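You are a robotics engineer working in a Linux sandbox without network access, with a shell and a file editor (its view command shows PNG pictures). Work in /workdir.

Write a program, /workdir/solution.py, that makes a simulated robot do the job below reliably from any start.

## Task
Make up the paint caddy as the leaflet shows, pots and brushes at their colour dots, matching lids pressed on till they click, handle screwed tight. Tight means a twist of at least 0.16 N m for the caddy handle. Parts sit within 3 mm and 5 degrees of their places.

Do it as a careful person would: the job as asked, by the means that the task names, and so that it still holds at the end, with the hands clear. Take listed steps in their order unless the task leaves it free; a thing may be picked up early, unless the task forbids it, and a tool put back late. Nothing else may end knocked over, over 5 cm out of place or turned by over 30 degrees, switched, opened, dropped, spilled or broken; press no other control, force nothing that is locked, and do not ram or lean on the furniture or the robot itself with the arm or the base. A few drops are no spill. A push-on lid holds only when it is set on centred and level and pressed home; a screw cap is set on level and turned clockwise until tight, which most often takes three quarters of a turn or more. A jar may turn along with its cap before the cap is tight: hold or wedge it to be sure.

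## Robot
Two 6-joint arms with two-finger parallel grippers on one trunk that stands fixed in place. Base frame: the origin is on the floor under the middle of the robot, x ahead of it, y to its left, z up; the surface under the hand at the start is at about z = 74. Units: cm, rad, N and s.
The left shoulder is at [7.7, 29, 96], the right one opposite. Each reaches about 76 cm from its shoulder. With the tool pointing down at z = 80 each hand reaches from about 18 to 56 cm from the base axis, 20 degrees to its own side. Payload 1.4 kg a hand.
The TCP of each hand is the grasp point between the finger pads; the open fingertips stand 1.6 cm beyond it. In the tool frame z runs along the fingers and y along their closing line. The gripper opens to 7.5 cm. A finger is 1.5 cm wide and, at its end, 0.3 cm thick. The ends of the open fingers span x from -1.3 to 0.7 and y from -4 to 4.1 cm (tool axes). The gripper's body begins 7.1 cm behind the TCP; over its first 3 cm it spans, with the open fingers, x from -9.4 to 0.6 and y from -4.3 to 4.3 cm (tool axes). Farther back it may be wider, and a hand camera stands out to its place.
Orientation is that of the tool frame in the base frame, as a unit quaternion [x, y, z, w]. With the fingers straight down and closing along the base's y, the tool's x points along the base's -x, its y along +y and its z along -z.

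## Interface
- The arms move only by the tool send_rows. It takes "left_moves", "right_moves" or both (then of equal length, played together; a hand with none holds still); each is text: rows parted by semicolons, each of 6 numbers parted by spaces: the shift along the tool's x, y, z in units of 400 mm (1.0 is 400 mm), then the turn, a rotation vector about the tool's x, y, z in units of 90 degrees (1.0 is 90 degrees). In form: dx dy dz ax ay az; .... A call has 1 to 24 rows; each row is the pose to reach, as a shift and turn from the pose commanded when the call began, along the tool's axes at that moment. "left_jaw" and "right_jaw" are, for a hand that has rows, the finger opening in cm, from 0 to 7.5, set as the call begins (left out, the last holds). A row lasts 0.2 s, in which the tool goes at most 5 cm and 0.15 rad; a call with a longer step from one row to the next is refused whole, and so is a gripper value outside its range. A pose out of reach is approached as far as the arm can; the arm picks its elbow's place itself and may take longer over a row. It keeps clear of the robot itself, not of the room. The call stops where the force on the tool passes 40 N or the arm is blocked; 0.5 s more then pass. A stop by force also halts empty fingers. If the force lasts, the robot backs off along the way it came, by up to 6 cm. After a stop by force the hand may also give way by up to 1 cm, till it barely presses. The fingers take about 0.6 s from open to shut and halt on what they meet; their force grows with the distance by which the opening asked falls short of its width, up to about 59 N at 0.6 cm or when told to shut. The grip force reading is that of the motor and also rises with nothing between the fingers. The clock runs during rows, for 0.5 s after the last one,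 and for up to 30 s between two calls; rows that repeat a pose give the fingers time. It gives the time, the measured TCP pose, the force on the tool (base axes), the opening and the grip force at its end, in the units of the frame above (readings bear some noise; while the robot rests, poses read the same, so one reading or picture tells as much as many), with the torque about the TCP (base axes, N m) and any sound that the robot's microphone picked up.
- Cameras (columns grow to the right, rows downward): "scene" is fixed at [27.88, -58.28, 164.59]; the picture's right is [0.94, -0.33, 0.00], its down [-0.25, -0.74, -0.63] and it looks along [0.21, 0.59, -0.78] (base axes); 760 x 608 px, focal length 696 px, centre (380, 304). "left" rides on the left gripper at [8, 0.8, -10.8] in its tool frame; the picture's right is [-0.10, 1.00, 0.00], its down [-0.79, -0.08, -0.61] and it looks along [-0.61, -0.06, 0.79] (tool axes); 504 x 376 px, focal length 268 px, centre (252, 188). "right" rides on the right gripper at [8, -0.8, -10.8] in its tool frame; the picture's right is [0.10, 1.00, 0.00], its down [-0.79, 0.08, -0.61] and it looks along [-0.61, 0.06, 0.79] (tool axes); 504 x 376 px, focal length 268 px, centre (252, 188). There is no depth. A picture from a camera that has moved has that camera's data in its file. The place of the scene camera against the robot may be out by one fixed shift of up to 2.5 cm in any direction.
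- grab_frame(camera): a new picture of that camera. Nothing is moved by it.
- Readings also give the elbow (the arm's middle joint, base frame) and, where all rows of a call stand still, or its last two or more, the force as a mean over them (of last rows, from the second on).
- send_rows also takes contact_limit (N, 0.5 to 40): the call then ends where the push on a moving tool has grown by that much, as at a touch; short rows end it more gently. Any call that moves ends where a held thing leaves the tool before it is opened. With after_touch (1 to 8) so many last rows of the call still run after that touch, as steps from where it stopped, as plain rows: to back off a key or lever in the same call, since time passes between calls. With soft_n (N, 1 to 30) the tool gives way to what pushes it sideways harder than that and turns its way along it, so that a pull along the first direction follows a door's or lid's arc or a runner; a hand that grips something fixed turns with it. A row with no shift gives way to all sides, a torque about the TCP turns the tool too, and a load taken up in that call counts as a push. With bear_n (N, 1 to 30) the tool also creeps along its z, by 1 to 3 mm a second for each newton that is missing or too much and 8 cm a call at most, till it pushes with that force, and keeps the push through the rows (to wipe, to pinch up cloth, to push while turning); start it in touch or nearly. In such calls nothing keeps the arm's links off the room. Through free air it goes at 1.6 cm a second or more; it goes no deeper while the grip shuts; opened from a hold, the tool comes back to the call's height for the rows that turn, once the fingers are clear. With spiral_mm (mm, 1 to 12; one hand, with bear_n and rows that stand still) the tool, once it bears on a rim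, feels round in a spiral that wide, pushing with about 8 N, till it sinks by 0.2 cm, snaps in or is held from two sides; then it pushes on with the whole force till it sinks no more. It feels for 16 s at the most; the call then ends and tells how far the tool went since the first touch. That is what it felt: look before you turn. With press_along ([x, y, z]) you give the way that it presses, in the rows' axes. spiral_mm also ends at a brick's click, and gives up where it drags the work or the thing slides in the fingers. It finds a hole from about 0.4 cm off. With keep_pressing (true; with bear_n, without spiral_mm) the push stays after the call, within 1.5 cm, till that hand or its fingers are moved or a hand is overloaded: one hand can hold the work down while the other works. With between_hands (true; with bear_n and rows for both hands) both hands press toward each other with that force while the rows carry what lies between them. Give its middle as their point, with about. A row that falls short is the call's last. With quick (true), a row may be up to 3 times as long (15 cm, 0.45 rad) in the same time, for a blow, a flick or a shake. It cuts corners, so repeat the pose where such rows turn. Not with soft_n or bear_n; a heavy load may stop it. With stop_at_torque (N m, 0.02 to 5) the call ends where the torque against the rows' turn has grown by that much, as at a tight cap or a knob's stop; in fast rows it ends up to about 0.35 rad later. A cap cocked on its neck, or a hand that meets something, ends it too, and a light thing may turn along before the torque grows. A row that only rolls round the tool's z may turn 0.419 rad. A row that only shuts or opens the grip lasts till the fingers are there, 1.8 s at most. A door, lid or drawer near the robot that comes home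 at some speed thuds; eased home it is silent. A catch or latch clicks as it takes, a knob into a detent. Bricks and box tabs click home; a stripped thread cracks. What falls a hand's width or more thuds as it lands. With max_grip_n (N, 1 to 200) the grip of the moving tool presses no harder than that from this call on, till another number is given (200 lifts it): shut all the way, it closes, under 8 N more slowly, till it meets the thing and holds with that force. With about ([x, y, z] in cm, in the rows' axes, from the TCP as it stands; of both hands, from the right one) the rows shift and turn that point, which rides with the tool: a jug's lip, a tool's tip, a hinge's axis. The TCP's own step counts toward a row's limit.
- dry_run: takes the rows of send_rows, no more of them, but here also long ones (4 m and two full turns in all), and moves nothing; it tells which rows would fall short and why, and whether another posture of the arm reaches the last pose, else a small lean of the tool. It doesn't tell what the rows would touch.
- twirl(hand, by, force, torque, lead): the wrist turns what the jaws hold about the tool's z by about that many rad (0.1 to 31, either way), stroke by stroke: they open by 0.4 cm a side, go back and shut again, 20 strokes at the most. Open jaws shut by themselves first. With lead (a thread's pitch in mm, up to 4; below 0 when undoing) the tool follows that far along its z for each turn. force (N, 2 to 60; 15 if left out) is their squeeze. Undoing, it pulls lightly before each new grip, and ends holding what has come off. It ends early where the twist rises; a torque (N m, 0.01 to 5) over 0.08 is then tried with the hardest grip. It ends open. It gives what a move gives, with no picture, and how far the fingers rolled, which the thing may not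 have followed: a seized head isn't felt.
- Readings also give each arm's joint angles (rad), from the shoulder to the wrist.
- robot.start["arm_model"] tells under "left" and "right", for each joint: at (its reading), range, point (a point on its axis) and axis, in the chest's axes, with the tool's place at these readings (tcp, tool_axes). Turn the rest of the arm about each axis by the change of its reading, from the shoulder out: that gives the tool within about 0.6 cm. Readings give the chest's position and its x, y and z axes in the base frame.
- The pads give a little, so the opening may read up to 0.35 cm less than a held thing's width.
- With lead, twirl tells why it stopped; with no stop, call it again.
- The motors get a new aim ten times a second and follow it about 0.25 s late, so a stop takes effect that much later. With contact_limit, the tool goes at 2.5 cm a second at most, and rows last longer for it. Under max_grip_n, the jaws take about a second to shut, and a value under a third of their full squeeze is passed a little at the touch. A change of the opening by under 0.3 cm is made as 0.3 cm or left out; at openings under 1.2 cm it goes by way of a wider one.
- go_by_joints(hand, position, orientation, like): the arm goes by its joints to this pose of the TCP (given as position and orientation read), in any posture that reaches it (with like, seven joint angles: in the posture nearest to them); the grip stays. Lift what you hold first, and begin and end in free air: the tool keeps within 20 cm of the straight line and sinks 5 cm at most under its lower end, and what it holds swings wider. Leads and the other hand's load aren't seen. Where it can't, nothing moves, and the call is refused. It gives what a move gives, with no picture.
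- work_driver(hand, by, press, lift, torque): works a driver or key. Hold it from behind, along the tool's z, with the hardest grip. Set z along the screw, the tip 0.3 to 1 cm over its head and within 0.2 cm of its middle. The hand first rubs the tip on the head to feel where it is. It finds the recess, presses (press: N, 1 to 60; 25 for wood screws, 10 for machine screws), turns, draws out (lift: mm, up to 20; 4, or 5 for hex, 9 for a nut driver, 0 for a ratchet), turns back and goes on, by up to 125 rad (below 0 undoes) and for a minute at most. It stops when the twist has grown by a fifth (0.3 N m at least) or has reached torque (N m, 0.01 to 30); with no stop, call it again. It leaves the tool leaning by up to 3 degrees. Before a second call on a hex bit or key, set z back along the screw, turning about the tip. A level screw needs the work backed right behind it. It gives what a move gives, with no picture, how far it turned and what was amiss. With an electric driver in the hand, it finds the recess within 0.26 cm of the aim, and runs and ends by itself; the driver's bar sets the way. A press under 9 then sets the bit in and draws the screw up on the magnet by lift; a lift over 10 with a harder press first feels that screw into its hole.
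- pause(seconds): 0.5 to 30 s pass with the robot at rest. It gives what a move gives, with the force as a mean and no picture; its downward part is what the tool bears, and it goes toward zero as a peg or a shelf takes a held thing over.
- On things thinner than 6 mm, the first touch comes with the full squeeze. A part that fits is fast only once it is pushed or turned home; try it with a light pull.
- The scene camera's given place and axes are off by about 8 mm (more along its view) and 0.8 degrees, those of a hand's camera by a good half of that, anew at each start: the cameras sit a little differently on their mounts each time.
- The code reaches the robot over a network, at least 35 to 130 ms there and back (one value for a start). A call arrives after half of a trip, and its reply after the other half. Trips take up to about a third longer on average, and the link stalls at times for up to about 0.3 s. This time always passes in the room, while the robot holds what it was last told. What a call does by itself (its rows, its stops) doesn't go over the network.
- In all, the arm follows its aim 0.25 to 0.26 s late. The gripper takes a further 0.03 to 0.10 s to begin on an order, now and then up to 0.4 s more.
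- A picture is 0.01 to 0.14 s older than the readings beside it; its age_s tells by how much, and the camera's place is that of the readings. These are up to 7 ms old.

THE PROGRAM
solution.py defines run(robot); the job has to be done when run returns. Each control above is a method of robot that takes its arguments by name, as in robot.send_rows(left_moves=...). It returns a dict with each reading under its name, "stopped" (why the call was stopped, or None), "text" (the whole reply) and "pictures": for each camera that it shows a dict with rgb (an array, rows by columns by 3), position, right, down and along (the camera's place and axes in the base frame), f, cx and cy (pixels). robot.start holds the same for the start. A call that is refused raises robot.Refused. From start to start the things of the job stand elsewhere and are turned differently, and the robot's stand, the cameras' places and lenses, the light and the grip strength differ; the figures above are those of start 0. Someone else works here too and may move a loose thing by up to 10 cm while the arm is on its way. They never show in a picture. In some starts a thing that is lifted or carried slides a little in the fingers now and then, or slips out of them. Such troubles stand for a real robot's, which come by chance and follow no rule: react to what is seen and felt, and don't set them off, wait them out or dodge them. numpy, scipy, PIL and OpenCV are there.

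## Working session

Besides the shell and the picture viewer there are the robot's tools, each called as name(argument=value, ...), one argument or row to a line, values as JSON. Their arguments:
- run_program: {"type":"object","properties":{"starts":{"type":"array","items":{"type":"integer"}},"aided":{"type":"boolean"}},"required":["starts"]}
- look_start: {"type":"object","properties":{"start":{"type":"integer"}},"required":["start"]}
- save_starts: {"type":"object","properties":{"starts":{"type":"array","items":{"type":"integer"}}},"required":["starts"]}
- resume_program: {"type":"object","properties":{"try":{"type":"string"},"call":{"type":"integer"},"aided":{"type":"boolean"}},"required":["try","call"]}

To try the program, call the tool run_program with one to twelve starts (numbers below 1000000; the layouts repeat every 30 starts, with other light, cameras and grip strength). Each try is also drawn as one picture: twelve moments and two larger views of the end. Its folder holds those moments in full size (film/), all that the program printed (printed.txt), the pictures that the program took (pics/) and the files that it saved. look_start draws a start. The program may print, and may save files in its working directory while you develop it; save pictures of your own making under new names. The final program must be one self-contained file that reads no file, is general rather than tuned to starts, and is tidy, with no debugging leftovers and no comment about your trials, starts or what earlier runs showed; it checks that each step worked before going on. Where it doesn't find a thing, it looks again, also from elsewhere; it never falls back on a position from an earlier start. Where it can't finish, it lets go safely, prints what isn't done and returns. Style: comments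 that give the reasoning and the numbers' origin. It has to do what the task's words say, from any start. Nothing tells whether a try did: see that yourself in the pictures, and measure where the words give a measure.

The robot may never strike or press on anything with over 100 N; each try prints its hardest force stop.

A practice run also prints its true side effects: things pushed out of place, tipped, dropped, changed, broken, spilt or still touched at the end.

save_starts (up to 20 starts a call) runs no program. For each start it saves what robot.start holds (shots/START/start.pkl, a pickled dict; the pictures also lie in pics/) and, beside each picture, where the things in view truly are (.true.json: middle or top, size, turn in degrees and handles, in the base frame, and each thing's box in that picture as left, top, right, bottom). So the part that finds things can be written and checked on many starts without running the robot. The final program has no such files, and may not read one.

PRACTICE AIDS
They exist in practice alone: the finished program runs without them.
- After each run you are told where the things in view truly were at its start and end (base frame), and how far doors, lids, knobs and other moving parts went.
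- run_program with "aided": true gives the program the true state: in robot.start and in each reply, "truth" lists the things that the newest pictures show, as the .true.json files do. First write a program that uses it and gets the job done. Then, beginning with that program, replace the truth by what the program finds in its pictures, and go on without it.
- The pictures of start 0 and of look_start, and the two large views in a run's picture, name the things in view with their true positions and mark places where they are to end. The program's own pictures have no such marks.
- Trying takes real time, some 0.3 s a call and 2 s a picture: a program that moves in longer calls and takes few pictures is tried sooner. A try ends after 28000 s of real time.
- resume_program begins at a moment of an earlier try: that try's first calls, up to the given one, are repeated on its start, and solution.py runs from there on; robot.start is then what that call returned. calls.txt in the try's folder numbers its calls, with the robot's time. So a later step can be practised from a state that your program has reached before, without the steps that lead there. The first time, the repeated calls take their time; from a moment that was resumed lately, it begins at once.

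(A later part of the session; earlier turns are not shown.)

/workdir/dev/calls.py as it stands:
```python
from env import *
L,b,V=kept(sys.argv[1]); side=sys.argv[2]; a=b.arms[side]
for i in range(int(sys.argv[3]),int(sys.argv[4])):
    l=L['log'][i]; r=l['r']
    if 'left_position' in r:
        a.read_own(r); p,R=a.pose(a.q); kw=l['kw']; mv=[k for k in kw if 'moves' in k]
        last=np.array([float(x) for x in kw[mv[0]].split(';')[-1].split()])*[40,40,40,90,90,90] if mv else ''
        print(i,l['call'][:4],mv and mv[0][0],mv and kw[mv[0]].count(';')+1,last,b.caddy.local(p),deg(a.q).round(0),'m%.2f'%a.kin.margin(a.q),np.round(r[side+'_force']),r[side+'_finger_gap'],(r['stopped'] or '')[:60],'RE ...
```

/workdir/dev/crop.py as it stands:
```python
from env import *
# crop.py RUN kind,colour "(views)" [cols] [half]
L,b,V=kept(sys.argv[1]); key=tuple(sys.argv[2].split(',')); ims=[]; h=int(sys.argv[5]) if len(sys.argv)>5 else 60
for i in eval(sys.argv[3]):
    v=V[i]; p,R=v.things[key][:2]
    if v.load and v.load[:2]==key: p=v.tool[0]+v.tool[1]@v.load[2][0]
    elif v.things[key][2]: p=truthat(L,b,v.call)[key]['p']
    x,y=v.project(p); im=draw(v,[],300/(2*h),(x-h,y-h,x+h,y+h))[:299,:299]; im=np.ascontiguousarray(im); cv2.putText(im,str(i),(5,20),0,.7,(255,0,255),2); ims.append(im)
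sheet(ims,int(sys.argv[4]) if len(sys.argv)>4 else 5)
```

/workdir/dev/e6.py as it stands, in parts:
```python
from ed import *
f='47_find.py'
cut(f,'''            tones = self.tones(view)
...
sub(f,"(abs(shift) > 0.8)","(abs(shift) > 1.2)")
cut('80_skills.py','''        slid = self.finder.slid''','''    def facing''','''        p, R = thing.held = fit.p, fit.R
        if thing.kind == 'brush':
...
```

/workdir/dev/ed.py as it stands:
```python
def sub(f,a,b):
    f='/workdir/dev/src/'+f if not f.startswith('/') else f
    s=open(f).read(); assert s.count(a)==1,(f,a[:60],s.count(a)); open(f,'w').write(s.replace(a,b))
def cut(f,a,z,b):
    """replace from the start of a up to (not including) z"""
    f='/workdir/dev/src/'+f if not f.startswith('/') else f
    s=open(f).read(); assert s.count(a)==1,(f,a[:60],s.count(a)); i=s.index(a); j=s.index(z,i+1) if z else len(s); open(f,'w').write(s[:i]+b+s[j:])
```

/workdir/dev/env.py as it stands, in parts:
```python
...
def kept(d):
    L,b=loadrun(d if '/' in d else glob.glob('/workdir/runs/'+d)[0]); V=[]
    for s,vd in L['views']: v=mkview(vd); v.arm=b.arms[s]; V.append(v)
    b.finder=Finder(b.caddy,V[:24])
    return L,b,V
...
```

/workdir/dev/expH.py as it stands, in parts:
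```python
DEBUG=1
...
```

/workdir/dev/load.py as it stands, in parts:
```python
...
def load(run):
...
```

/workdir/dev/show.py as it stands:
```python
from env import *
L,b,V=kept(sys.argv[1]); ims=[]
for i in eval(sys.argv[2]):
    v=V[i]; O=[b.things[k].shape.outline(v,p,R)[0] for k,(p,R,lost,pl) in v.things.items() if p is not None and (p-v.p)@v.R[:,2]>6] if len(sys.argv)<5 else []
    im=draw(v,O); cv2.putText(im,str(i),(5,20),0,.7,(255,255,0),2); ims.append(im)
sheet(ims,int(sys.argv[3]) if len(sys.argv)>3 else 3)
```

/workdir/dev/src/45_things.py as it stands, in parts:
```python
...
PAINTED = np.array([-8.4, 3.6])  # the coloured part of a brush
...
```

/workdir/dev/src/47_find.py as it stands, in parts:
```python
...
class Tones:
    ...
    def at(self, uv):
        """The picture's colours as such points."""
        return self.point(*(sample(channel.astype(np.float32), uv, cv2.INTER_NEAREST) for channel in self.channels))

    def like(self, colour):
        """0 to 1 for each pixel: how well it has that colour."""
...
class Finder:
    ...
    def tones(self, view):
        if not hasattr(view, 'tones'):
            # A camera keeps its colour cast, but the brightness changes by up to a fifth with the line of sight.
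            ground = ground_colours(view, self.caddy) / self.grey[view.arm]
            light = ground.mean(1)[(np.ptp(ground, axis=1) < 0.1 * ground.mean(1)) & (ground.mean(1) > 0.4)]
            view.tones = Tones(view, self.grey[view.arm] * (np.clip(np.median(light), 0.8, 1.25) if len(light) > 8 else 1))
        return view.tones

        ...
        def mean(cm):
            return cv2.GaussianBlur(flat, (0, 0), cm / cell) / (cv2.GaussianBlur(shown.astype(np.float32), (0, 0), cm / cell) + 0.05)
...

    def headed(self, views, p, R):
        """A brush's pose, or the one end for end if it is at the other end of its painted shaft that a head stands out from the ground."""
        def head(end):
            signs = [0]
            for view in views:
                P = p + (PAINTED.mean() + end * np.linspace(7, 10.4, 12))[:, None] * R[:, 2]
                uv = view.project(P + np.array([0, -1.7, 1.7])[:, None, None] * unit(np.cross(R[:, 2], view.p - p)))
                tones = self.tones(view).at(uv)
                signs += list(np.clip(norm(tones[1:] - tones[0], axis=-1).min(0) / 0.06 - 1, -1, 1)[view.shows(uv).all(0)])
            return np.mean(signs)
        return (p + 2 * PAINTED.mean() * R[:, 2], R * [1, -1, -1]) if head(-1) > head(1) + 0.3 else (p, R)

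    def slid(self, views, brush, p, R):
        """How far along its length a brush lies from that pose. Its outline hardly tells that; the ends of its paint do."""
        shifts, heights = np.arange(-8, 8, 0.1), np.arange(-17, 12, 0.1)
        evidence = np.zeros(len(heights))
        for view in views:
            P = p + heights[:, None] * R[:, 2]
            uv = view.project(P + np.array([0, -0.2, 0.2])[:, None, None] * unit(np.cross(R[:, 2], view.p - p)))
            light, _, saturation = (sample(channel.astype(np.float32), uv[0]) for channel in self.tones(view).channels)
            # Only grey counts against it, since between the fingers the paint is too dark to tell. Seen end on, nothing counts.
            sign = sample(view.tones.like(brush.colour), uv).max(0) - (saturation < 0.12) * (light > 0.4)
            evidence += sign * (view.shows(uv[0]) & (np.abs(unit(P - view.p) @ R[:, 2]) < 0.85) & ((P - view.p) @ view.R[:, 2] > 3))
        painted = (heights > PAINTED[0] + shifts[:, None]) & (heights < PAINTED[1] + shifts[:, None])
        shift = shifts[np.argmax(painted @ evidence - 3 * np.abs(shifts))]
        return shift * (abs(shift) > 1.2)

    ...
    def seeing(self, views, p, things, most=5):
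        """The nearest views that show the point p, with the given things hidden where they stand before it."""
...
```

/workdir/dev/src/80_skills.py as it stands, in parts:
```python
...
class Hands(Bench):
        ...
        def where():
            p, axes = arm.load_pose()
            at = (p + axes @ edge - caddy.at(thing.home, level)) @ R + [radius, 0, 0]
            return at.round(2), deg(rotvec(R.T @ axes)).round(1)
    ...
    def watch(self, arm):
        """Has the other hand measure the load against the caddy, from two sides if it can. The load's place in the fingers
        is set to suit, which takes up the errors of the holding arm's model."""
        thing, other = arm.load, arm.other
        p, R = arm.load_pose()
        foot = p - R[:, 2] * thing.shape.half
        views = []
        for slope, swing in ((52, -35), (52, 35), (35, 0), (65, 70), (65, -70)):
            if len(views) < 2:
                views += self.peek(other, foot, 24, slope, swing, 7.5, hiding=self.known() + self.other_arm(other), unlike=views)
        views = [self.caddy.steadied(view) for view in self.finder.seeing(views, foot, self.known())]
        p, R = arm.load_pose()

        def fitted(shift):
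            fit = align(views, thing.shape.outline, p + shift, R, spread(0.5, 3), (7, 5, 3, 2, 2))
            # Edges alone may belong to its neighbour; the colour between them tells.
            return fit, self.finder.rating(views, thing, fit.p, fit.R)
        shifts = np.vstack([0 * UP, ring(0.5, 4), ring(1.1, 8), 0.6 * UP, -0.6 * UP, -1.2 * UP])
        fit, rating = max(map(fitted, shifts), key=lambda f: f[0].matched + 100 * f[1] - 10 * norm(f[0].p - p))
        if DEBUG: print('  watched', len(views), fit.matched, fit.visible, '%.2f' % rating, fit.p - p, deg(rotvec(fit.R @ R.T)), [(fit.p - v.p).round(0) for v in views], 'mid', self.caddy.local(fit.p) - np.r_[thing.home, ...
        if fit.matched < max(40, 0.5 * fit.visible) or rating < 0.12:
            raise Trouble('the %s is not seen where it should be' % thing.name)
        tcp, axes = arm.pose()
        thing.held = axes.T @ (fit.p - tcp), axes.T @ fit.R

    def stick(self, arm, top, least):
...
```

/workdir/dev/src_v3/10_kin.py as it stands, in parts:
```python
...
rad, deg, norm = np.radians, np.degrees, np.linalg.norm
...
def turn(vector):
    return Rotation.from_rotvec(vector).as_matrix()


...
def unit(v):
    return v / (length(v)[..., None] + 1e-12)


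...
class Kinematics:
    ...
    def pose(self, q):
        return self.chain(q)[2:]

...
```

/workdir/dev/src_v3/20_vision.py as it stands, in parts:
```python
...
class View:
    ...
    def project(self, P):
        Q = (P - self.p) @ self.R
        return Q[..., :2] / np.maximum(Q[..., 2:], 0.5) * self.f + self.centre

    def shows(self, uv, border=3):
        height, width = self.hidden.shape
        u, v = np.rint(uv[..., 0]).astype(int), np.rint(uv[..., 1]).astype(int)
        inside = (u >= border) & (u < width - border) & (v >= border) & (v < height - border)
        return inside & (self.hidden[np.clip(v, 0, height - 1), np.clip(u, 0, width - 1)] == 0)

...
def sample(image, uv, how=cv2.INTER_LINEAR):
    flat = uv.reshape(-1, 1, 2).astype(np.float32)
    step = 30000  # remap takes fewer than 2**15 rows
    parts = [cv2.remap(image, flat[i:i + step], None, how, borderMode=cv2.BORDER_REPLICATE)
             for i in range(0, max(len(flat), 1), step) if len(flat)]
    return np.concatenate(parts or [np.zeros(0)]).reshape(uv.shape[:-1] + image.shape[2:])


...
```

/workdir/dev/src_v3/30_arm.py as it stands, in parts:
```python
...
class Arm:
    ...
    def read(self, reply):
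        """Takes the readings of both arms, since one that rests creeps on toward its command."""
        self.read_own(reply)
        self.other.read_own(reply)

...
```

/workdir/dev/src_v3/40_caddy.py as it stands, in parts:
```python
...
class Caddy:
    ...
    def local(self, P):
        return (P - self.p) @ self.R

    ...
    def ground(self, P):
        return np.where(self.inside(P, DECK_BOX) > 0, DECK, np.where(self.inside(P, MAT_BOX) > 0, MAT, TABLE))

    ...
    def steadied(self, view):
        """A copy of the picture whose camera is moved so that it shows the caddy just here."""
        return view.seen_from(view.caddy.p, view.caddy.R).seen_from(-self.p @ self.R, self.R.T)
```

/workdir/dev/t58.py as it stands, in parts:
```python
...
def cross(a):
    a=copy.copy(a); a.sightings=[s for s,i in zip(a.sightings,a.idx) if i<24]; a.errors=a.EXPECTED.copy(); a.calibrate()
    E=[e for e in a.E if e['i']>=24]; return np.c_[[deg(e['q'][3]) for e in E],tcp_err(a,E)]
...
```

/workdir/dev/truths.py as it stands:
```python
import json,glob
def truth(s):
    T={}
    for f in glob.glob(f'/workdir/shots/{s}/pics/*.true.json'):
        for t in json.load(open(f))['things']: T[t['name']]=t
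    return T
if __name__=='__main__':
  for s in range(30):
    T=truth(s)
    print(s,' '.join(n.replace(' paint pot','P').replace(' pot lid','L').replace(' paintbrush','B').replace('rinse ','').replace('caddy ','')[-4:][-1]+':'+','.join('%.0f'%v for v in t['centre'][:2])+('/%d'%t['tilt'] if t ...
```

```bash
cd /workdir/dev; cat > t97.py <<'E'
import glob,re,numpy as np
np.set_printoptions(precision=2,suppress=True,linewidth=200)
rows=[]
for d in sorted(glob.glob('/workdir/runs/0[23]*/out.txt')):
    L=open(d).read().split('\n'); name=None; first=True
    for a,b in zip(L,L[1:]):
        if ' plan ' in a: name=' '.join(a.split()[:2]); first=True
        if 'watched' in a and 'TRUE' in b:
            g=[np.array(x.split(),float) for x in re.findall(r'\[([-\d. e+]+)\]',a.split('watched')[1])]
            t=np.array(re.findall(r'\[([-\d. e+]+)\]',b)[0].split(),float)
            rows.append((d.split('/')[3],name,first,g[0],g[-1]-t,a[:30])); first=False
for kind in('brush','handle'):
  for first in(True,False):
    R=[r for r in rows if kind in r[1] and r[2]==first]
    if not R: continue
    post=np.array([r[4] for r in R]); pre=post-np.array([r[3] for r in R])
    print(kind,first,len(R),'prior z',np.percentile(pre[:,2],(0,5,25,50,75,95,100)),'post z',np.percentile(post[:,2],(0,5,25,50,75,95,100)),'post xy',np.percentile(np.hypot(*post[:,:2].T),(50,95,100)))
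for r in rows:
    if abs(r[4][2])>.7: print(r)
E
python t97.py; python crop.py 033_start210 brush,teal "(98,99,100,101,102,103)" 3 150; python calls.py 033_start214 left 186 197 2>&1 | cut -c1-260 | head -20
```

```text
brush True 129 prior z [-0.84 -0.25 -0.09  0.14  0.33  0.76  5.81] post z [-1.17  0.02  0.08  0.13  0.19  0.29  5.11] post xy [0.11 0.22 4.16]
brush False 22 prior z [-1.15 -1.09  0.09  2.15  4.18  5.12  5.13] post z [-1.83 -1.2   0.04  1.9   3.76  4.92  5.07] post xy [0.68 2.95 3.96]
handle True 6 prior z [-0.07 -0.06  0.    0.07  0.07  0.09  0.1 ] post z [-0.01 -0.01  0.01  0.04  0.07  0.11  0.13] post xy [0.08 1.4  1.82]
('025_start148', 'teal brush', False, array([ 0.11, -0.1 , -0.83]), array([-0.06,  0.08, -1.2 ]), '  [v95 c544]  [v96 c547]  watc')
('028_start150', 'teal brush', True, array([-0.07,  0.42, -0.77]), array([ 0.03, -0.01, -1.02]), '  [v155 c758]  [v156 c761]  wa')
('028_start151', 'teal brush', True, array([ 0.22,  0.45, -0.36]), array([-0.05, -0.14,  1.87]), '  [v262 c1320]  [v263 c1323]  ')
('028_start151', 'teal brush', False, array([-0.05,  0.05, -0.47]), array([-0.06,  0.04,  1.38]), '  [v264 c1334]  [v265 c1337]  ')
('028_start157', 'teal brush', True, array([-0.26, -0.26, -0.7 ]), array([-0.14,  0.59,  5.11]), '  [v131 c716]  [v132 c719]  wa')
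('028_start157', 'teal brush', False, array([ 0.01, -0.28, -0.21]), array([0.36, 0.83, 4.92]), '  [v133 c730]  [v134 c733]  wa')
('028_start157', 'teal brush', False, array([-0.08, -0.51, -0.23]), array([0.42, 0.71, 4.56]), '  [v135 c744]  [v136 c747]  wa')
('028_start157', 'teal brush', False, array([-0.21, -0.61, -0.09]), array([0.38, 0.76, 4.32]), '  [v137 c758]  [v138 c761]  wa')
('028_start157', 'teal brush', False, array([-0.02, -0.16, -0.4 ]), array([-0.02,  0.8 ,  3.87]), '  [v139 c772]  [v140 c775]  wa')
('028_start157', 'teal brush', False, array([-0.21, -0.44, -0.46]), array([0.07, 0.56, 3.44]), '  [v141 c786]  [v142 c789]  wa')
('029_start165', 'teal brush', True, array([-0.01,  0.75,  0.12]), array([ 0.04, -0.07, -0.72]), '  [v142 c681]  [v143 c684]  wa')
('029_start166', 'purple brush', True, array([ 0.02,  0.29, -0.23]), array([0.61, 4.12, 5.04]), '  [v93 c530]  watched 2 43 84 ')
('029_start166', 'purple brush', False, array([ 0.46,  0.2 , -0.28]), array([0.92, 3.85, 4.84]), '  [v97 c544]  watched 2 46 84 ')
('029_start166', 'purple brush', False, array([-0.25, -0.1 , -0.01]), array([2.55, 1.56, 5.07]), '  [v101 c558]  watched 2 25 88')
('029_start166', 'purple brush', True, array([-0.47,  0.9 , -0.58]), array([1.15, 2.09, 2.12]), '  [v110 c621]  [v111 c624]  wa')
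('029_start166', 'purple brush', False, array([-0.45,  0.27,  0.39]), array([1.63, 1.18, 3.07]), '  [v114 c646]  [v115 c649]  wa')
('029_start166', 'purple brush', False, array([-0.69,  0.07,  0.08]), array([2.08, 0.86, 2.76]), '  [v118 c671]  [v119 c674]  wa')
('029_start166', 'purple brush', True, array([-0.9 , -0.78, -0.16]), array([-0.12, -1.89,  3.77]), '  [v125 c719]  [v126 c722]  wa')
('029_start166', 'purple brush', False, array([ 0.16,  0.  , -1.29]), array([-0.05, -1.85,  2.49]), '  [v127 c733]  [v128 c736]  wa')
('029_start166', 'purple brush', False, array([ 0.06, -0.04, -0.28]), array([-0.02, -1.96,  2.17]), '  [v129 c747]  [v130 c750]  wa')
('029_start166', 'purple brush', True, array([-0.11,  0.05, -0.11]), array([-0.3 , -1.98,  1.78]), '  [v136 c804]  [v137 c807]  wa')
('029_start166', 'purple brush', False, array([ 0.22, -0.13, -0.18]), array([ 0.04, -1.87,  1.63]), '  [v138 c818]  [v139 c821]  wa')
('029_start166', 'purple brush', False, array([-0.46,  1.49,  0.09]), array([-0.14,  0.02,  1.63]), '  [v142 c851]  [v143 c854]  wa')
('033_start210', 'teal brush', True, array([-0.01,  0.49, -1.  ]), array([ 0.11, -0.01, -1.17]), '  [v98 c568]  [v99 c571]  watc')
('033_start210', 'teal brush', False, array([-0.02, -0.08, -0.06]), array([-0.04, -0.04, -1.19]), '  [v100 c581]  [v101 c584]  wa')
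('033_start210', 'teal brush', False, array([-0.03,  0.06, -0.68]), array([-0.06,  0.13, -1.83]), '  [v102 c595]  [v103 c598]  wa')
('033_start214', 'teal brush', True, array([ 0.13,  0.42, -0.5 ]), array([ 0.06,  0.01, -0.71]), '  [v99 c587]  [v100 c590]  wat')
186 send l 7 [-0.71 -0.52 -5.18  0.67 -1.53 -0.37] [-28.06  41.29   2.66] [ 38.  14. 130.  32.  -2. -22.] m0.79 [-1.  1. -4.] 4.68  
187 send l 12 [-1.17  0.81  0.92  3.97 42.63 -0.9 ] [-27.24  42.7    2.98] [ 45.  46.  93.  71.   9. -12.] m0.30 [ 3.  2. -0.] 6.19 stopped in row 10 (left hand): the arm was blocked; the comm 
188 go_b [] []  [-27.2   42.67   2.97] [ 45.  46.  93.  71.   9. -12.] m0.30 [-0. -1. -0.] 6.19  
189 paus [] []  [-27.2   42.66   2.98] [ 45.  46.  93.  71.   9. -12.] m0.30 [ 0.  1. -0.] 6.19  
190 paus [] []  [-27.2   42.66   2.98] [ 45.  46.  93.  71.   9. -12.] m0.30 [ 1.  0. -0.] 6.19  
191 send l 6 [-0.47  0.38  0.42  2.76  6.64 -0.48] [-27.46  42.11   4.09] [ 45.  47.  90.  76.  10. -12.] m0.21 [ 2.  2. -0.] 6.19 stopped in row 4 (left hand): the arm was blocked; the comma 
192 go_b [] []  [-27.44  42.06   4.12] [ 45.  47.  90.  76.  10. -12.] m0.21 [ 0. -0. -1.] 6.19  
193 paus [] []  [-27.44  42.06   4.12] [ 45.  47.  90.  76.  10. -12.] m0.21 [ 0. -1. -1.] 6.19  
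195 send l 8 [-3.67  0.14  4.62  3.24  1.43  0.3 ] [-27.65  41.82   2.43] [ 45.  50.  90.  75.  10. -12.] m0.23 [ 1.  2. -2.] 5.2 stopped in row 4 (left hand): the arm was blocked; the comma 
196 go_b [] []  [-27.64  41.8    2.42] [ 45.  50.  90.  75.  10. -12.] m0.23 [ 0.  1. -1.] 5.2  
```

```bash
cd /workdir/dev; python show.py 033_start210 "(98,99,100,101,102,103)" 2 raw; cat src/30_arm.py
```

```text
# ---------------------------------------------------------------- one arm

class Trouble(Exception):
    """A step did not work; the text tells why."""


class Arm:
    """An arm with soft, sticking joints whose readings are off by degrees: its command, and a model of where it truly is."""

    STIFFNESS = np.array([80.0, 80, 80, 10, 10, 10])  # N m/rad, from the force read at known command offsets
    # Friction stops each joint this far short of its command, moving up and moving down. Refined as the arm moves.
    TRAIL = rad([[0.33, 1.3, 0.9, 1.25, 0.95, 0.8], [-0.33, -1.7, -1.25, -1.3, -0.95, -0.8]])
    # The errors of the readings, as expected and their spread (from fits to pictures of the caddy). For each joint:
    # zero offset, sag per unit of weight, play and gain. Then shift and tilt of the shoulder and of the camera's mount.
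    EXPECTED = np.r_[rad([0, 0.1, 1.2, 1.2, 0, 0]), rad([0, 0.04, -0.12, 1, 0.63, 0]), -rad([0.19, 0.13, 0.03, 0.07, 0.15, 0.07]),
                     rad([0.12, 0.06, -0.17, 0.16, -0.07, 0]), 0, 0, 0, rad([0, -0.94]), np.zeros(6)]
    SPREAD = np.r_[rad([3, 0.45, 0.45, 2.6, 1.8, 2.7]), rad([0.01, 0.01, 0.03, 0.12, 0.2, 0.1]), rad([0.03] * 6),
                   rad([0.05, 0.06, 0.1, 0.06, 0.15, 0.06]), 3, 3, 0.3, rad([0.25, 0.35]), [0.5] * 3, rad([0.35] * 3)]
    MIDDLE = rad([0, 25, 75, 65, 0, 0])  # the usual posture, about which the gains count

    def __init__(self, robot, side):
        start = robot.start
        self.robot, self.side = robot, side
        self.kin = Kinematics(start['arm_model'][side], np.array(start['chest position']))
        self.trail, self.errors = self.TRAIL.copy(), self.EXPECTED.copy()
        self.other = None
        self.read_own(start)
        self.command = self.q.copy()
        p, R = self.kin.pose(self.q)
        given = View(start['pictures'][side])
        self.mount = R.T @ (given.p - p), R.T @ given.R
        self.sightings, self.finger_fit = [], None
        self.load = self.rest = None  # the thing in the fingers, and where it is to be set down if not in its place
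        self.heard = ''

    def read(self, reply):
        """Takes the readings of both arms, since one that rests creeps on toward its command."""
        self.read_own(reply)
        self.other.read_own(reply)

    def read_own(self, reply):
        # The joints read to 0.0005 rad and the TCP to 0.01 cm, so the TCP's reading sharpens the joints'.
        q = self.kin.angles(reply[self.side + '_joint angles'])
        axes, points, tcp, _ = self.kin.chain(q)
        J, miss = np.cross(axes, tcp - points).T, np.array(reply[self.side + '_position']) - tcp
        self.q = q + J.T @ np.linalg.solve(J @ J.T + np.eye(3) * (0.01 / 0.0005) ** 2, miss)
        self.gap = reply[self.side + '_finger_gap']
        self.reply = reply

    # -- where it truly is

    def slack(self):
        """To which side each joint's play is taken up, -1 to 1."""
        return np.tanh(2 * (self.command - self.q) / self.TRAIL[0])

    def weight(self, q):
        """The torque of the arm's own weight on each joint (kg dm), from rough masses of its four main parts."""
        axes, points, _, R = self.kin.chain(q)
        middles = [(points[..., i, :] + points[..., i + 1, :]) / 2 for i in (1, 2, 3)] + [points[..., 4, :] + 6 * R[..., 2]]
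        torque = np.zeros_like(q)
        for middle, mass, borne_by in zip(middles, (1.3, 1.0, 0.5, 0.8), (2, 3, 4, 6)):
            lever = middle[..., None, :] - points
            torque[..., :borne_by] += mass / 10 * (lever[..., 0] * axes[..., 1] - lever[..., 1] * axes[..., 0])[..., :borne_by]
        return torque

    def true_angles(self, q, slack, x, weight=None):
        return q + x[:6] + x[6:12] * (self.weight(q) if weight is None else weight) + x[12:18] * slack + x[18:24] * (q - self.MIDDLE)

    def chain(self, q, slack=0.0, errors=None, weight=None):
        """The joints' true axes and points and the tool's true pose at the readings q."""
        x = self.errors if errors is None else errors
        axes, points, p, R = self.kin.chain(self.true_angles(q, slack, x, weight))
        tilt, base = rot('x', x[27]) @ rot('y', x[28]), self.kin.base
        return axes @ tilt.T, (points - base) @ tilt.T + base + x[24:27], (p - base) @ tilt.T + base + x[24:27], tilt @ R

    def pose(self, q=None):
        """The true TCP position and tool axes, now or at the readings q."""
        return (self.chain(self.q, self.slack()) if q is None else self.chain(q))[2:]

    def readings_for(self, p, R):
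        x, base = self.errors, self.kin.base
        tilt = rot('x', x[27]) @ rot('y', x[28])
        true = self.kin.solve((p - base - x[24:27]) @ tilt + base, tilt.T @ R)
        q = true - x[:6]
        for _ in range(2):
            q = q + true - self.true_angles(q, 0, x)
        return q

    def jacobian(self, point, q=None):
        """Shift (cm) and turn of a point that rides with the tool, per radian of each joint."""
        axes, points, _, _ = self.chain(self.q if q is None else q)
        return np.c_[np.cross(axes, point - points), axes].T

    def on_mount(self, p, R, errors=None):
        """The camera's place and axes for a pose of the tool."""
        x = self.errors if errors is None else errors
        return p + R @ (self.mount[0] + x[29:32]), R @ turn(x[32:35]) @ self.mount[1]

    def locate(self, view):
        """Places a picture of this hand's camera by the model as it now stands."""
        view.tool = self.chain(*view.state)[2:]
        view.p, view.R = self.on_mount(*view.tool)

    # -- looking

    def look(self):
        """A picture from the hand's camera, placed by the arm's model, with the gripper's own parts hidden."""
        self.read(self.robot.pause(seconds=0.5))  # the joints creep on for a moment after a move
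        p, R = self.pose()
        view = View(self.robot.grab_frame(camera=self.side)['pictures'][self.side], *self.on_mount(p, R))
        view.arm, view.gap, view.tool, view.state = self, self.gap, (p, R), (self.q, self.slack())
        for side in (-1, 1):
            view.cover(p + finger(side, self.gap) @ R.T)
        view.cover(p + PALM @ R.T)
        return view

    def fit_fingers(self, views):
        """Finds how the camera sits on its mount from the outline of the fingers, in pictures at different openings."""
        plain = []
        for view in views:
            view = copy.copy(view)
            (view.p, view.R), view.hidden = self.mount, np.zeros_like(view.hidden)
            plain.append(view)
        # The mount's error turns about the camera, which a turn about the TCP mimics only together with a shift.
        lever = np.eye(6)
        lever[:3, 3:] = np.cross(self.mount[0], np.eye(3)).T * -1
        prior = lever.T @ spread(0.5, 0.4) @ lever
        self.finger_fit = align(plain, finger_outline, np.zeros(3), np.eye(3), prior, (24, 16, 10, 6, 4, 3, 2, 2), 6)
        self.calibrate()

    def note(self, view, fit, p, R):
        """Keeps a fit of the caddy, which stands at p and R, as one more measurement of the arm's errors."""
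        q, slack = view.state
        J = self.jacobian(p, q)
        # Besides the picture's own uncertainty, the model misses each joint by about 0.06 degrees.
        covariance = np.linalg.inv(fit.information + spread(5, 20)) + J @ J.T * rad(0.06) ** 2 + np.linalg.inv(spread(0.02, 0.02))
        self.sightings.append((q, slack, view.R.T @ (fit.p - view.p), view.R.T @ fit.R @ R.T, p,
                               np.linalg.inv(np.linalg.cholesky(covariance))))
        self.calibrate()

    def calibrate(self):
        """Least squares for the errors over all sightings of the caddy and the fit of the fingers."""
        if self.sightings:
            q, slack, seen_p, seen_R, true_p, whiten = map(np.array, zip(*self.sightings))
            weight = self.weight(q)
        if self.finger_fit:
            root = np.linalg.cholesky(self.finger_fit.information + spread(5, 20)).T
            fingers = self.mount[1].T @ (self.finger_fit.p - self.mount[0]), self.mount[1].T @ self.finger_fit.R

        def misses(x):
            parts = [(x - self.EXPECTED) / self.SPREAD]
            if self.finger_fit:
                p, R = self.on_mount(np.zeros(3), np.eye(3), x)
                parts.append(root @ np.r_[p + R @ fingers[0], rotvec(R @ fingers[1])])
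            if self.sightings:
                p, R = self.on_mount(*self.chain(q, slack, x, weight)[2:], x)
                parts.append(apply(whiten, np.c_[p + apply(R, seen_p) - true_p, rotvec(R @ seen_R)]).ravel())
            return np.concatenate(parts)

        result = least_squares(misses, self.errors, x_scale=self.SPREAD, loss='soft_l1', f_scale=2.5, max_nfev=60, ftol=1e-4)
        self.errors, self.misfit = result.x, result.fun

    # -- moving

    def send(self, path, jaw=None, retreating=False, **options):
        """Commands these joint angles one after the other, in rows within the robot's 5 cm and 0.15 rad."""
        rows, a = [], self.command
        for b in path:
            (pa, Ra), (pb, Rb) = self.kin.pose(a), self.kin.pose(b)
            count = int(max(norm(pb - pa) / 4, norm(rotvec(Ra.T @ Rb)) / 0.12, np.abs(b - a).max() / 0.15)) + 1
            rows += [a + (b - a) * (i + 1) / count for i in range(count)]
            a = b
        rows = np.clip(rows, self.kin.range[:, 0] + 0.004, self.kin.range[:, 1] - 0.004)
        rows[:, 2] = np.maximum(rows[:, 2], self.kin.bend + 0.12)  # a straight elbow would make the robot cut the row short
        if jaw is not None:
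            options[self.side + '_jaw'] = float(np.clip(jaw, 0, 7.5))
        for i in range(0, len(rows), 24):
            (p0, R0), (P, R) = self.kin.pose(self.command), self.kin.pose(rows[i:i + 24])
            steps = np.c_[(P - p0) @ R0 / 40, rotvec(R0.T @ R) / (np.pi / 2)]
            options[self.side + '_moves'] = ';'.join(' '.join('%.6f' % v for v in step) for step in steps)
            try:
                self.read(self.robot.send_rows(**options))
            except self.robot.Refused as why:
                raise Trouble('the %s arm refused a move: %s' % (self.side, why)) from why
            self.command = rows[i:i + 24][-1]
            self.heard += self.reply['text']
            if self.reply['stopped'] or 'out of reach' in self.reply['text']:
                why = self.reply['stopped']
                if why:  # a stop makes the measured pose the command of the resting arm too
                    self.other.command = self.other.q.copy()
                self.reset_command()
                if not why and not retreating:  # it may be up against the other arm, and the way it came is sure to be free
                    self.send(rows[norm(rows[:i + 24] - self.q, axis=1).argmin()::-1][:4], retreating=True)
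                raise Trouble('the %s arm was stopped: %s' % (self.side, why or 'out of reach'))

    def reset_command(self):
        """After a stop the robot has changed its command in a way that isn't told; a joint move sets it anew."""
        p, R = self.kin.pose(self.q)
        self.command = self.q.copy()
        # It is refused too near the robot's body or the other hand, so shifts away from those come next.
        for shift in ((0, 0, 0.3), (0, 0, 1.5), (2.5, 0, 1.5), (1, 3 * np.sign(self.kin.base[1]), 2), (-2, 0, 3), (4, 0, 5)):
            goal = self.kin.solve(p + shift, R)
            try:
                self.read(self.robot.go_by_joints(hand=self.side, position=list(p + shift), like=self.reply[self.side + '_joint angles'],
                                                  orientation=list(Rotation.from_matrix(R).as_quat())))
            except self.robot.Refused:
                continue
            self.command = self.q.copy() if np.isnan(goal).any() else goal
            return

    def lead(self, way):
        """What friction holds each joint back by, for ways from -1 (down) to 1 (up)."""
        return self.trail.mean(0) + np.clip(way, -1, 1) * (self.trail[0] - self.trail[1]) / 2

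    def move(self, path, **options):
        """Takes the readings along `path` through free air: each joint's command runs ahead by its friction."""
        path = np.vstack([self.q, path])
        # Easing in over the last step halves the scatter of where the joints stick.
        path = np.vstack([path[:-1], path[-2] + np.array([0.55, 0.85, 0.97, 0.999, 1])[:, None] * (path[-1] - path[-2])])
        steps, whole = np.diff(path, axis=0), path[-1] - path[0]
        moving = np.abs(path - self.q).max(0) > rad(0.12)  # finer steps drown in the joints' sticking
        leads = self.lead(np.sign(steps))
        # A joint that is to stay is left well inside its friction. The first row takes up most of the others' slack,
        # so that they set off together.
        resting = np.clip(self.command, self.q + self.lead(-0.7), self.q + self.lead(0.7))
        try:
            self.send(np.where(moving, np.vstack([self.q + self.lead(0.7 * np.sign(steps[0])), path[1:] + leads]), resting), **options)
        except Trouble as why:
            # At the end of a lift at long reach, friction alone adds up to a lag that the robot takes for a blocked arm.
            start, end, now = self.pose(np.array([path[0], path[-1], self.q]))[0]
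            if 'blocked' in str(why) and now[2] > start[2] + 1 and norm(now - end) < 1.8:
                return
            raise
        for j in np.flatnonzero((np.abs(whole) > rad(1)) & (steps[-1] * whole > 0)):
            way = int(whole[j] < 0)
            share = np.clip((self.command[j] - self.q[j]) / self.TRAIL[way, j], 0.5, 1.6)
            self.trail[way, j] += 0.25 * (share * self.TRAIL[way, j] - self.trail[way, j])

    def press(self, path, point, force, twist=(0, 0, 0), **options):
        """Goes along `path` in touch with something. The joints are springs, so commands that lie beyond the path by
        torque over stiffness make `point` (tool axes) push with `force` (N) and `twist` (N m): one for all rows, or one each."""
        p, R = self.pose(path)
        wrench = np.c_[np.broadcast_to(force, p.shape) / 100, np.broadcast_to(twist, p.shape)]
        give = np.array([w @ self.jacobian(at, q) for w, at, q in zip(wrench, p + R @ point, path)]) / self.STIFFNESS
        # Friction is made up for in the direction in which a joint moves or, where it hardly does, pushes.
        steps = np.diff(np.vstack([self.q, path]), axis=0)
        self.send(path + give + self.lead(steps / rad(0.1) + 0.5 * np.clip(give / self.TRAIL[0], -1, 1)), **options)

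    def relax(self):
        """Takes the push off all joints, where they stand."""
        self.send([self.q + self.lead(0)])

    def path(self, p, R):
        path = self.readings_for(p, R)
        if (self.kin.margin(path) < -0.01).any():
            raise Trouble('the way is out of reach')
        return path

    def line(self, p, R, step=2.0):
        """The readings along a straight way of the tool from where it is to p and R."""
        p0, R0 = self.pose(self.q)
        w = rotvec(R @ R0.T)
        count = int(max(norm(p - p0) / step, norm(w) / rad(3 * step))) + 1
        t = np.arange(1, count + 1)[:, None] / count
        return self.path(p0 + t * (p - p0), turn(t * w) @ R0)

    def back_off(self, way, distance):
        """Moves the tool that way or, where the joints don't allow it, as nearly so as they do."""
        p, R = self.pose(self.q)
        toward = unit(np.r_[(self.kin.base - p)[:2], 0])
        for step in (way, unit(way + UP), UP, unit(UP + 0.5 * toward), unit(UP - 0.5 * toward), way / 2):
            if self.kin.margin(self.readings_for(p + distance * step, R)) > 0:
                return self.move(self.line(p + distance * step, R))

    def trim(self, point, goal, within, tries=4):
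        """Brings `point` (tool axes) over or under `goal`. The big joints stick by 2 to 3 mm at the hand and the wrist's
        by a third of that, so the wrist does it alone where it can."""
        for _ in range(tries):
            p, R = self.pose()
            miss = (goal - p - R @ point)[:2]
            if norm(miss) < within:
                return
            J = self.jacobian(p + R @ point)[:2]
            best = (np.inf,)
            for joints in ([3], [4], [3, 4], [1, 4], [2, 4], [0, 3], [0, 1], [0, 2]):
                step = np.zeros(6)
                step[joints] = np.linalg.lstsq(J[:, joints], miss, rcond=None)[0]
                full = self.jacobian(p + R @ point)
                cost = (norm(J @ step - miss) ** 2 + np.sum((J[:, joints] * rad(0.2)) ** 2)
                        + (0.15 * (full[2] @ step)) ** 2 + (0.05 * deg(norm(full[3:] @ step))) ** 2)
                best = min(best, (cost, step), key=lambda option: option[0])
            self.move([self.q + best[1]])

    def grip(self, jaw, **options):
        self.send([self.command], jaw=jaw, **options)

    # -- what it holds

    def load_pose(self):
        p, R = self.pose()
        return p + R @ self.load.held[0], R @ self.load.held[1]

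    def tool_for(self, p, R):
        """Where the tool has to be for its load to have the middle p and the axes R."""
        R = R @ self.load.held[1].T
        return p - R @ self.load.held[0], R
```

View /workdir/v/m.png

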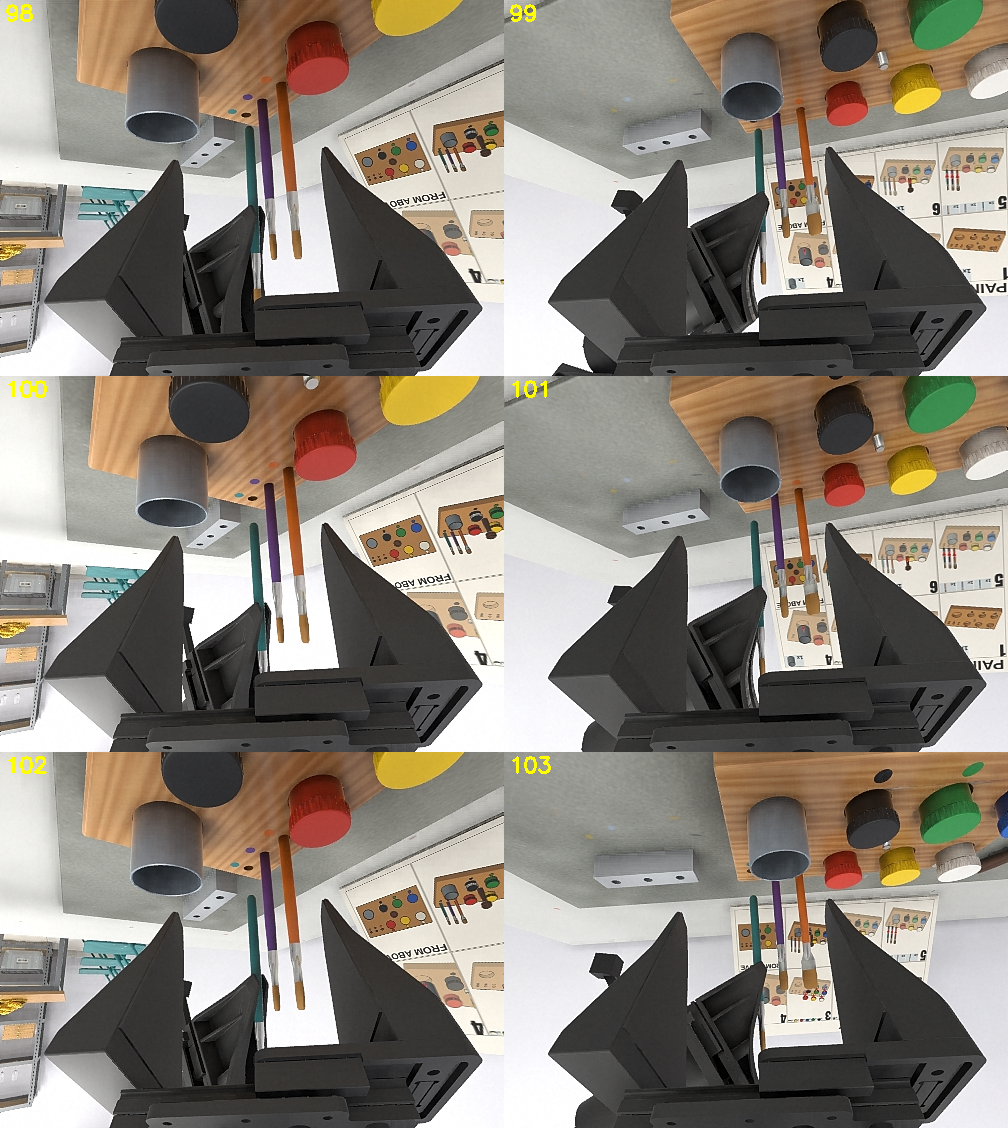

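```bash
cd /workdir/dev; cat > t98.py <<'E'
from env import *
import re
out=[]
for d in sorted(glob.glob('/workdir/runs/02[589]*')+glob.glob('/workdir/runs/03[13]*')):
    L,b,V=kept(d); F=b.finder; T=open(d+'/out.txt').read().split('\n'); key=None
    for a,c in zip(T,T[1:]):
        if ' plan ' in a: key=tuple(a.split()[:2][::-1])
        if 'watched' in a and 'TRUE' in c and key[0]=='brush':
            n=int(a.split('watched')[1].split()[0]); js=[int(x) for x in re.findall(r'\[v(\d+) ',a)][-n:]
            g=[np.array(x.split(),float) for x in re.findall(r'\[([-\d. e+]+)\]',a.split('watched')[1])]
            t=np.array(re.findall(r'\[([-\d. e+]+)\]',c)[0].split(),float)
            if not js or norm((g[-1]-t)[:2])>.5: continue
            p,R=V[js[-1]].things[key][:2]; K=[]
            for k,(q,A,lost,pl) in V[js[-1]].things.items():
                if q is not None and not lost and k!=key: o=b.things[k]; o.p,o.R=q,A; K.append(o)
            vs=[]
            for j in js:
                v=V[j]; v.caddy=copy.copy(b.caddy); v.caddy.p,v.caddy.R=v.cad; vs.append(v)
            vs=[b.caddy.steadied(v) for v in F.seeing(vs,p-8.4*R[:,2],K)]
            fp,fR=p+g[0],turn(rad(g[1]))@R; prof=[]
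            h=np.arange(-14,-2,.1)
            for v in vs:
                uv=v.project(fp+h[:,None]*fR[:,2]+np.array([0,-.15,.15,-.8,.8])[:,None,None]*unit(np.cross(fR[:,2],v.p-fp)))
                prof.append((sample(v.tones.like(key[1]),uv),v.shows(uv),v.tones.at(uv)))
            out.append((d[-12:],js,key[1],g[0][2],(g[-1]-t)[2],prof))
            for j in js: V[j].__dict__.pop('tones',0)
pickle.dump(out,open('t98.pkl','wb'))
E
python t98.py; cat > t99.py <<'E'
import pickle,numpy as np
np.set_printoptions(precision=2,suppress=True,linewidth=200)
D=pickle.load(open('t98.pkl','rb')); h=np.arange(-14,-2,.1)
for thr in(.3,.5):
 for pen in(0,2):
  res={}
  for run,js,col,dz,err,prof in D:
    ev=sum((like[:3].max(0)-thr)*sh[0] for like,sh,t in prof)
    c=np.cumsum(ev[::-1])[::-1]-pen*np.abs(h+8.4+dz)
    s=h[c.argmax()]+8.4; res.setdefault(col,[]).append((err,err+s))
    if abs(err+s)>.6 and thr==.5 and pen==2: print(run,js,col,dz,'%.2f %.2f'%(err,err+s))
  for col,r in res.items(): r=np.array(r); print(thr,pen,col,len(r),np.percentile(r[:,0],(0,5,50,95,100)),np.percentile(r[:,1],(0,5,50,95,100)))
E
python t99.py
```

```text
0.3 0 orange 41 [0.02 0.03 0.08 0.18 0.2 ] [-5.48 -0.18 -0.04  0.08  0.1 ]
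0.3 0 purple 42 [0.04 0.05 0.16 0.23 1.63] [1.21 1.7  2.4  3.41 7.93]
0.3 0 teal 47 [-1.83 -1.18  0.12  0.29  1.87] [-0.08  0.11  0.4   1.38  1.67]
0.3 2 orange 41 [0.02 0.03 0.08 0.18 0.2 ] [-0.15 -0.14 -0.02  0.1   0.13]
0.3 2 purple 42 [0.04 0.05 0.16 0.23 1.63] [1.11 1.33 2.19 3.02 7.93]
0.3 2 teal 47 [-1.83 -1.18  0.12  0.29  1.87] [-0.08  0.1   0.34  1.39  1.77]
0.5 0 orange 41 [0.02 0.03 0.08 0.18 0.2 ] [-0.15 -0.07 -0.    0.18  0.18]
0.5 0 purple 42 [0.04 0.05 0.16 0.23 1.63] [2.13 2.6  3.08 4.12 7.93]
0.5 0 teal 47 [-1.83 -1.18  0.12  0.29  1.87] [0.02 0.19 0.53 1.66 1.77]
025_start142 [86, 87] purple -0.25 0.10 2.40
025_start142 [92, 93] teal -0.26 0.20 1.30
025_start143 [85, 86] purple 0.15 0.20 3.00
025_start144 [88, 89] purple -0.47 0.21 2.51
025_start145 [88, 89] purple 0.02 0.26 2.56
025_start146 [97, 98] purple 0.07 0.21 2.71
025_start147 [95, 96] purple -0.08 0.23 3.03
025_start148 [87, 88] purple -0.07 0.15 2.15
025_start148 [93, 94] teal -0.4 0.26 0.66
025_start149 [95, 96] purple -0.15 0.11 1.31
025_start149 [101, 102] teal 0.0 0.21 0.81
025_start153 [102, 103] purple -0.56 0.22 3.02
025_start153 [108, 109] teal -0.54 0.12 0.62
025_start154 [93, 94] purple -0.26 0.18 2.58
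025_start154 [99, 100] teal -0.5 0.23 0.73
028_start150 [149, 150] purple 0.16 0.05 2.75
028_start151 [256, 257] purple -0.35 0.21 3.71
028_start151 [262, 263] teal -0.36 1.87 1.97
028_start151 [264, 265] teal -0.47 1.38 1.88
028_start151 [266, 267] teal -1.33 0.05 1.35
028_start151 [268, 269] teal 0.06 0.14 1.24
028_start151 [270, 271] teal -0.12 -0.01 0.79
028_start152 [132, 133] purple -0.39 0.13 3.13
028_start152 [138, 139] teal -0.12 0.08 0.88
028_start155 [162, 163] purple 0.51 0.09 2.49
028_start156 [284, 285] purple -0.09 0.17 4.27
028_start157 [125, 126] purple 0.19 0.14 2.84
028_start158 [194, 195] purple 0.47 0.22 3.62
028_start159 [144, 145] purple -0.41 0.23 3.93
028_start159 [150, 151] teal -0.4 0.05 1.65
029_start160 [149, 150] purple 0.31 0.10 2.20
029_start161 [96, 97] purple -0.05 0.23 3.33
029_start162 [123, 124] purple 0.09 0.22 2.82
029_start163 [111, 112] purple 0.17 0.08 3.08
029_start164 [104, 105] purple 0.05 0.08 2.38
029_start165 [136, 137] purple 0.37 0.12 2.12
029_start166 [142, 143] purple 0.09 1.63 7.93
029_start167 [106, 107] purple -0.04 0.11 2.21
029_start168 [144, 145] purple -0.27 0.18 2.58
029_start169 [93, 94] purple -0.39 0.14 3.34
031_start200 [119, 120] purple 0.34 0.15 2.25
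031_start205 [90, 91] purple 0.11 0.20 2.70
031_start205 [96, 97] teal 0.24 0.25 0.65
031_start207 [120, 121] purple 0.15 0.19 2.59
033_start210 [92, 93] purple 0.07 0.04 2.14
033_start210 [117, 118] teal -0.13 0.14 0.64
033_start211 [85, 86] purple -0.28 0.12 2.52
033_start212 [88, 89] purple -0.12 0.15 2.75
033_start213 [98, 99] purple -0.05 0.23 3.03
033_start214 [91, 92] purple 0.25 0.13 1.83
033_start214 [93, 94] purple -0.03 0.04 2.94
033_start215 [94, 95] purple -0.25 0.19 2.89
033_start216 [87, 88] purple 0.4 0.20 2.00
033_start217 [91, 92] purple 0.27 0.10 2.50
033_start218 [88, 89] purple 0.17 0.17 2.87
033_start218 [94, 95] teal -0.57 -0.19 1.11
033_start219 [88, 89] purple -0.28 0.11 2.51
033_start219 [94, 95] teal -0.06 0.19 0.99
0.5 2 orange 41 [0.02 0.03 0.08 0.18 0.2 ] [-0.08 -0.07 -0.    0.13  0.18]
0.5 2 purple 42 [0.04 0.05 0.16 0.23 1.63] [1.31 2.01 2.7  3.92 7.93]
0.5 2 teal 47 [-1.83 -1.18  0.12  0.29  1.87] [0.02 0.18 0.48 1.56 1.97]
```

```bash
cd /workdir/dev; cat > t99.py <<'E'
import pickle,numpy as np
from numpy.linalg import norm
np.set_printoptions(precision=2,suppress=True,linewidth=200)
D=pickle.load(open('t98.pkl','rb')); h=np.arange(-14,-2,.1)
for thr in(.04,.06,.08,.1):
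 for pen in(0,2,5):
  res={}
  for run,js,col,dz,err,prof in D:
    if run in('029_start166','028_start151'): continue
    ev=sum(np.clip(norm(t[3:]-t[0],axis=-1).min(0)/thr-1,-1,1)*sh[[0,3,4]].all(0) for like,sh,t in prof)
    c=np.cumsum(ev[::-1])[::-1]-pen*np.abs(h+8.4+dz)
    s=h[c.argmax()]+8.4; res.setdefault(col,[]).append((err,err+s))
    if abs(err+s)>.6 and thr==.06 and pen==2: print(run,js,col,dz,'%.2f %.2f'%(err,err+s))
  print(thr,pen,*[(col,np.percentile(np.array(r)[:,1],(0,5,50,95,100))) for col,r in res.items()])
E
python t99.py
```

```text
0.04 0 ('orange', array([-5.54, -5.52, -0.26, -0.02, -0.02])) ('purple', array([-4.16, -2.2 , -0.19, -0.  ,  0.03])) ('teal', array([-6.6 , -5.1 , -0.26, -0.02,  0.04]))
0.04 2 ('orange', array([-4.7 , -1.55, -0.15, -0.02,  0.08])) ('purple', array([-2.12, -0.44, -0.17, -0.04,  0.03])) ('teal', array([-2.  , -1.25, -0.2 ,  0.01,  0.1 ]))
0.04 5 ('orange', array([-0.25, -0.24, -0.12,  0.03,  0.15])) ('purple', array([-0.41, -0.3 , -0.13,  0.02,  0.03])) ('teal', array([-0.82, -0.4 , -0.2 ,  0.01,  0.1 ]))
0.06 0 ('orange', array([-5.54, -5.52, -0.14,  0.  ,  0.15])) ('purple', array([-2.12, -0.34, -0.11,  0.02,  0.03])) ('teal', array([-6.6 , -4.84, -0.2 ,  0.01,  0.1 ]))
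028_start158 [188, 189] orange -0.01 0.06 -1.54
029_start162 [129, 130] teal -0.01 0.13 -1.27
033_start219 [94, 95] teal -0.06 0.19 -1.71
0.06 2 ('orange', array([-1.54, -0.25, -0.1 ,  0.03,  0.15])) ('purple', array([-0.31, -0.19, -0.09,  0.03,  0.13])) ('teal', array([-1.71, -0.38, -0.17,  0.08,  0.1 ]))
0.06 5 ('orange', array([-0.25, -0.24, -0.1 ,  0.08,  0.15])) ('purple', array([-0.41, -0.19, -0.07,  0.12,  0.13])) ('teal', array([-0.82, -0.29, -0.16,  0.08,  0.1 ]))
0.08 0 ('orange', array([-5.54, -5.52, -0.1 ,  0.08,  0.15])) ('purple', array([-0.21, -0.19, -0.05,  0.12,  0.13])) ('teal', array([-5.1 , -1.69, -0.16,  0.1 ,  0.15]))
0.08 2 ('orange', array([-1.54, -0.2 , -0.05,  0.08,  0.15])) ('purple', array([-0.21, -0.18, -0.02,  0.12,  0.13])) ('teal', array([-0.24, -0.22, -0.11,  0.1 ,  0.15]))
0.08 5 ('orange', array([-0.24, -0.17, -0.04,  0.08,  0.15])) ('purple', array([-0.41, -0.18, -0.02,  0.12,  0.13])) ('teal', array([-0.28, -0.22, -0.09,  0.1 ,  0.11]))
0.1 0 ('orange', array([-5.54, -5.52, -0.06,  0.08,  0.15])) ('purple', array([-0.21, -0.16,  0.  ,  0.12,  0.13])) ('teal', array([-5.1 , -0.61, -0.09,  0.14,  0.18]))
0.1 2 ('orange', array([-0.24, -0.17, -0.04,  0.08,  0.15])) ('purple', array([-0.21, -0.12,  0.  ,  0.12,  0.13])) ('teal', array([-0.22, -0.2 , -0.07,  0.11,  0.15]))
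0.1 5 ('orange', array([-0.18, -0.12, -0.04,  0.08,  0.15])) ('purple', array([-0.31, -0.18,  0.02,  0.12,  0.23])) ('teal', array([-0.28, -0.2 , -0.05,  0.11,  0.15]))
```

```bash
cd /workdir/dev; python - <<'E'
import glob,re,numpy as np
r=[]
for d in sorted(glob.glob('/workdir/runs/0[23][3589]*/out.txt')):
    L=open(d).read().split('\n')
    for a,b,c in zip(L,L[1:],L[2:]):
        if a.startswith('  in [') and 'in place?' in b and 'brush' in b:
            g=np.array(re.findall(r'\[([-\d. e+]+)\]',a)[0].split(),float); r.append((np.hypot(*g[:2]),g[2],'tilt 0' in c or 'tilt 1 ' in c or 'tilt 2' in c))
r=np.array(r); ok=r[:,2]>0; print(len(r),np.percentile(r[ok,0],(50,90,99,100)),np.percentile(r[ok,1],(0,50,90,100)),r[~ok])
E
python - <<'E'
from ed import *
cut('47_find.py','    def headed(self, views, p, R):','    def slid(','''    def stands_out(self, view, p, R, heights, aside, step):
        """Evidence, -1 to 1, that the colour on a thing's axis at these heights differs by `step` from that `aside` cm to both sides."""
        P = p + heights[:, None] * R[:, 2]
        uv = view.project(P + np.array([0, -aside, aside])[:, None, None] * unit(np.cross(R[:, 2], view.p - p)))
        tones = self.tones(view).at(uv)
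        return np.where(view.shows(uv).all(0), np.clip(norm(tones[1:] - tones[0], axis=-1).min(0) / step - 1, -1, 1), np.nan)

    def headed(self, views, p, R):
        """A brush's pose, or the one end for end if it is at the other end of its painted shaft that a head stands out from the ground."""
        def head(end):
            heights = PAINTED.mean() + end * np.linspace(7, 10.4, 12)
            return np.nanmean(np.concatenate([[0]] + [self.stands_out(view, p, R, heights, 1.7, 0.06) for view in views]))
        return (p + 2 * PAINTED.mean() * R[:, 2], R * [1, -1, -1]) if head(-1) > head(1) + 0.3 else (p, R)

    def footed(self, views, p, R):
        """A brush's middle, shifted along it so that it ends where its shaft does. That edge is too faint for `align`."""
        shifts = np.arange(5, -5, -0.1)
        evidence = np.nansum([self.stands_out(view, p, R, PAINTED[0] + shifts, 0.8, 0.1) for view in views], 0)
        return p + shifts[np.argmax(np.cumsum(evidence) - 2 * np.abs(shifts))] * R[:, 2]

''')
sub('80_skills.py','''        tcp, axes = arm.pose()
        thing.held = axes.T @ (fit.p - tcp), axes.T @ fit.R
''','''        p = self.finder.footed(views, fit.p + (p - fit.p) @ fit.R[:, 2] * fit.R[:, 2], fit.R) if thing.kind == 'brush' else fit.p
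        if DEBUG: print('  footed', self.caddy.local(p) - np.r_[thing.home, 0])
        tcp, axes = arm.pose()
        thing.held = axes.T @ (p - tcp), axes.T @ fit.R
''')
E
```

```text
112 [0.1077033  0.26172505 0.36177994 0.43011626] [-3.5  -2.79 -2.68 -2.58] [[ 0.81215762 -2.21        0.        ]]
```

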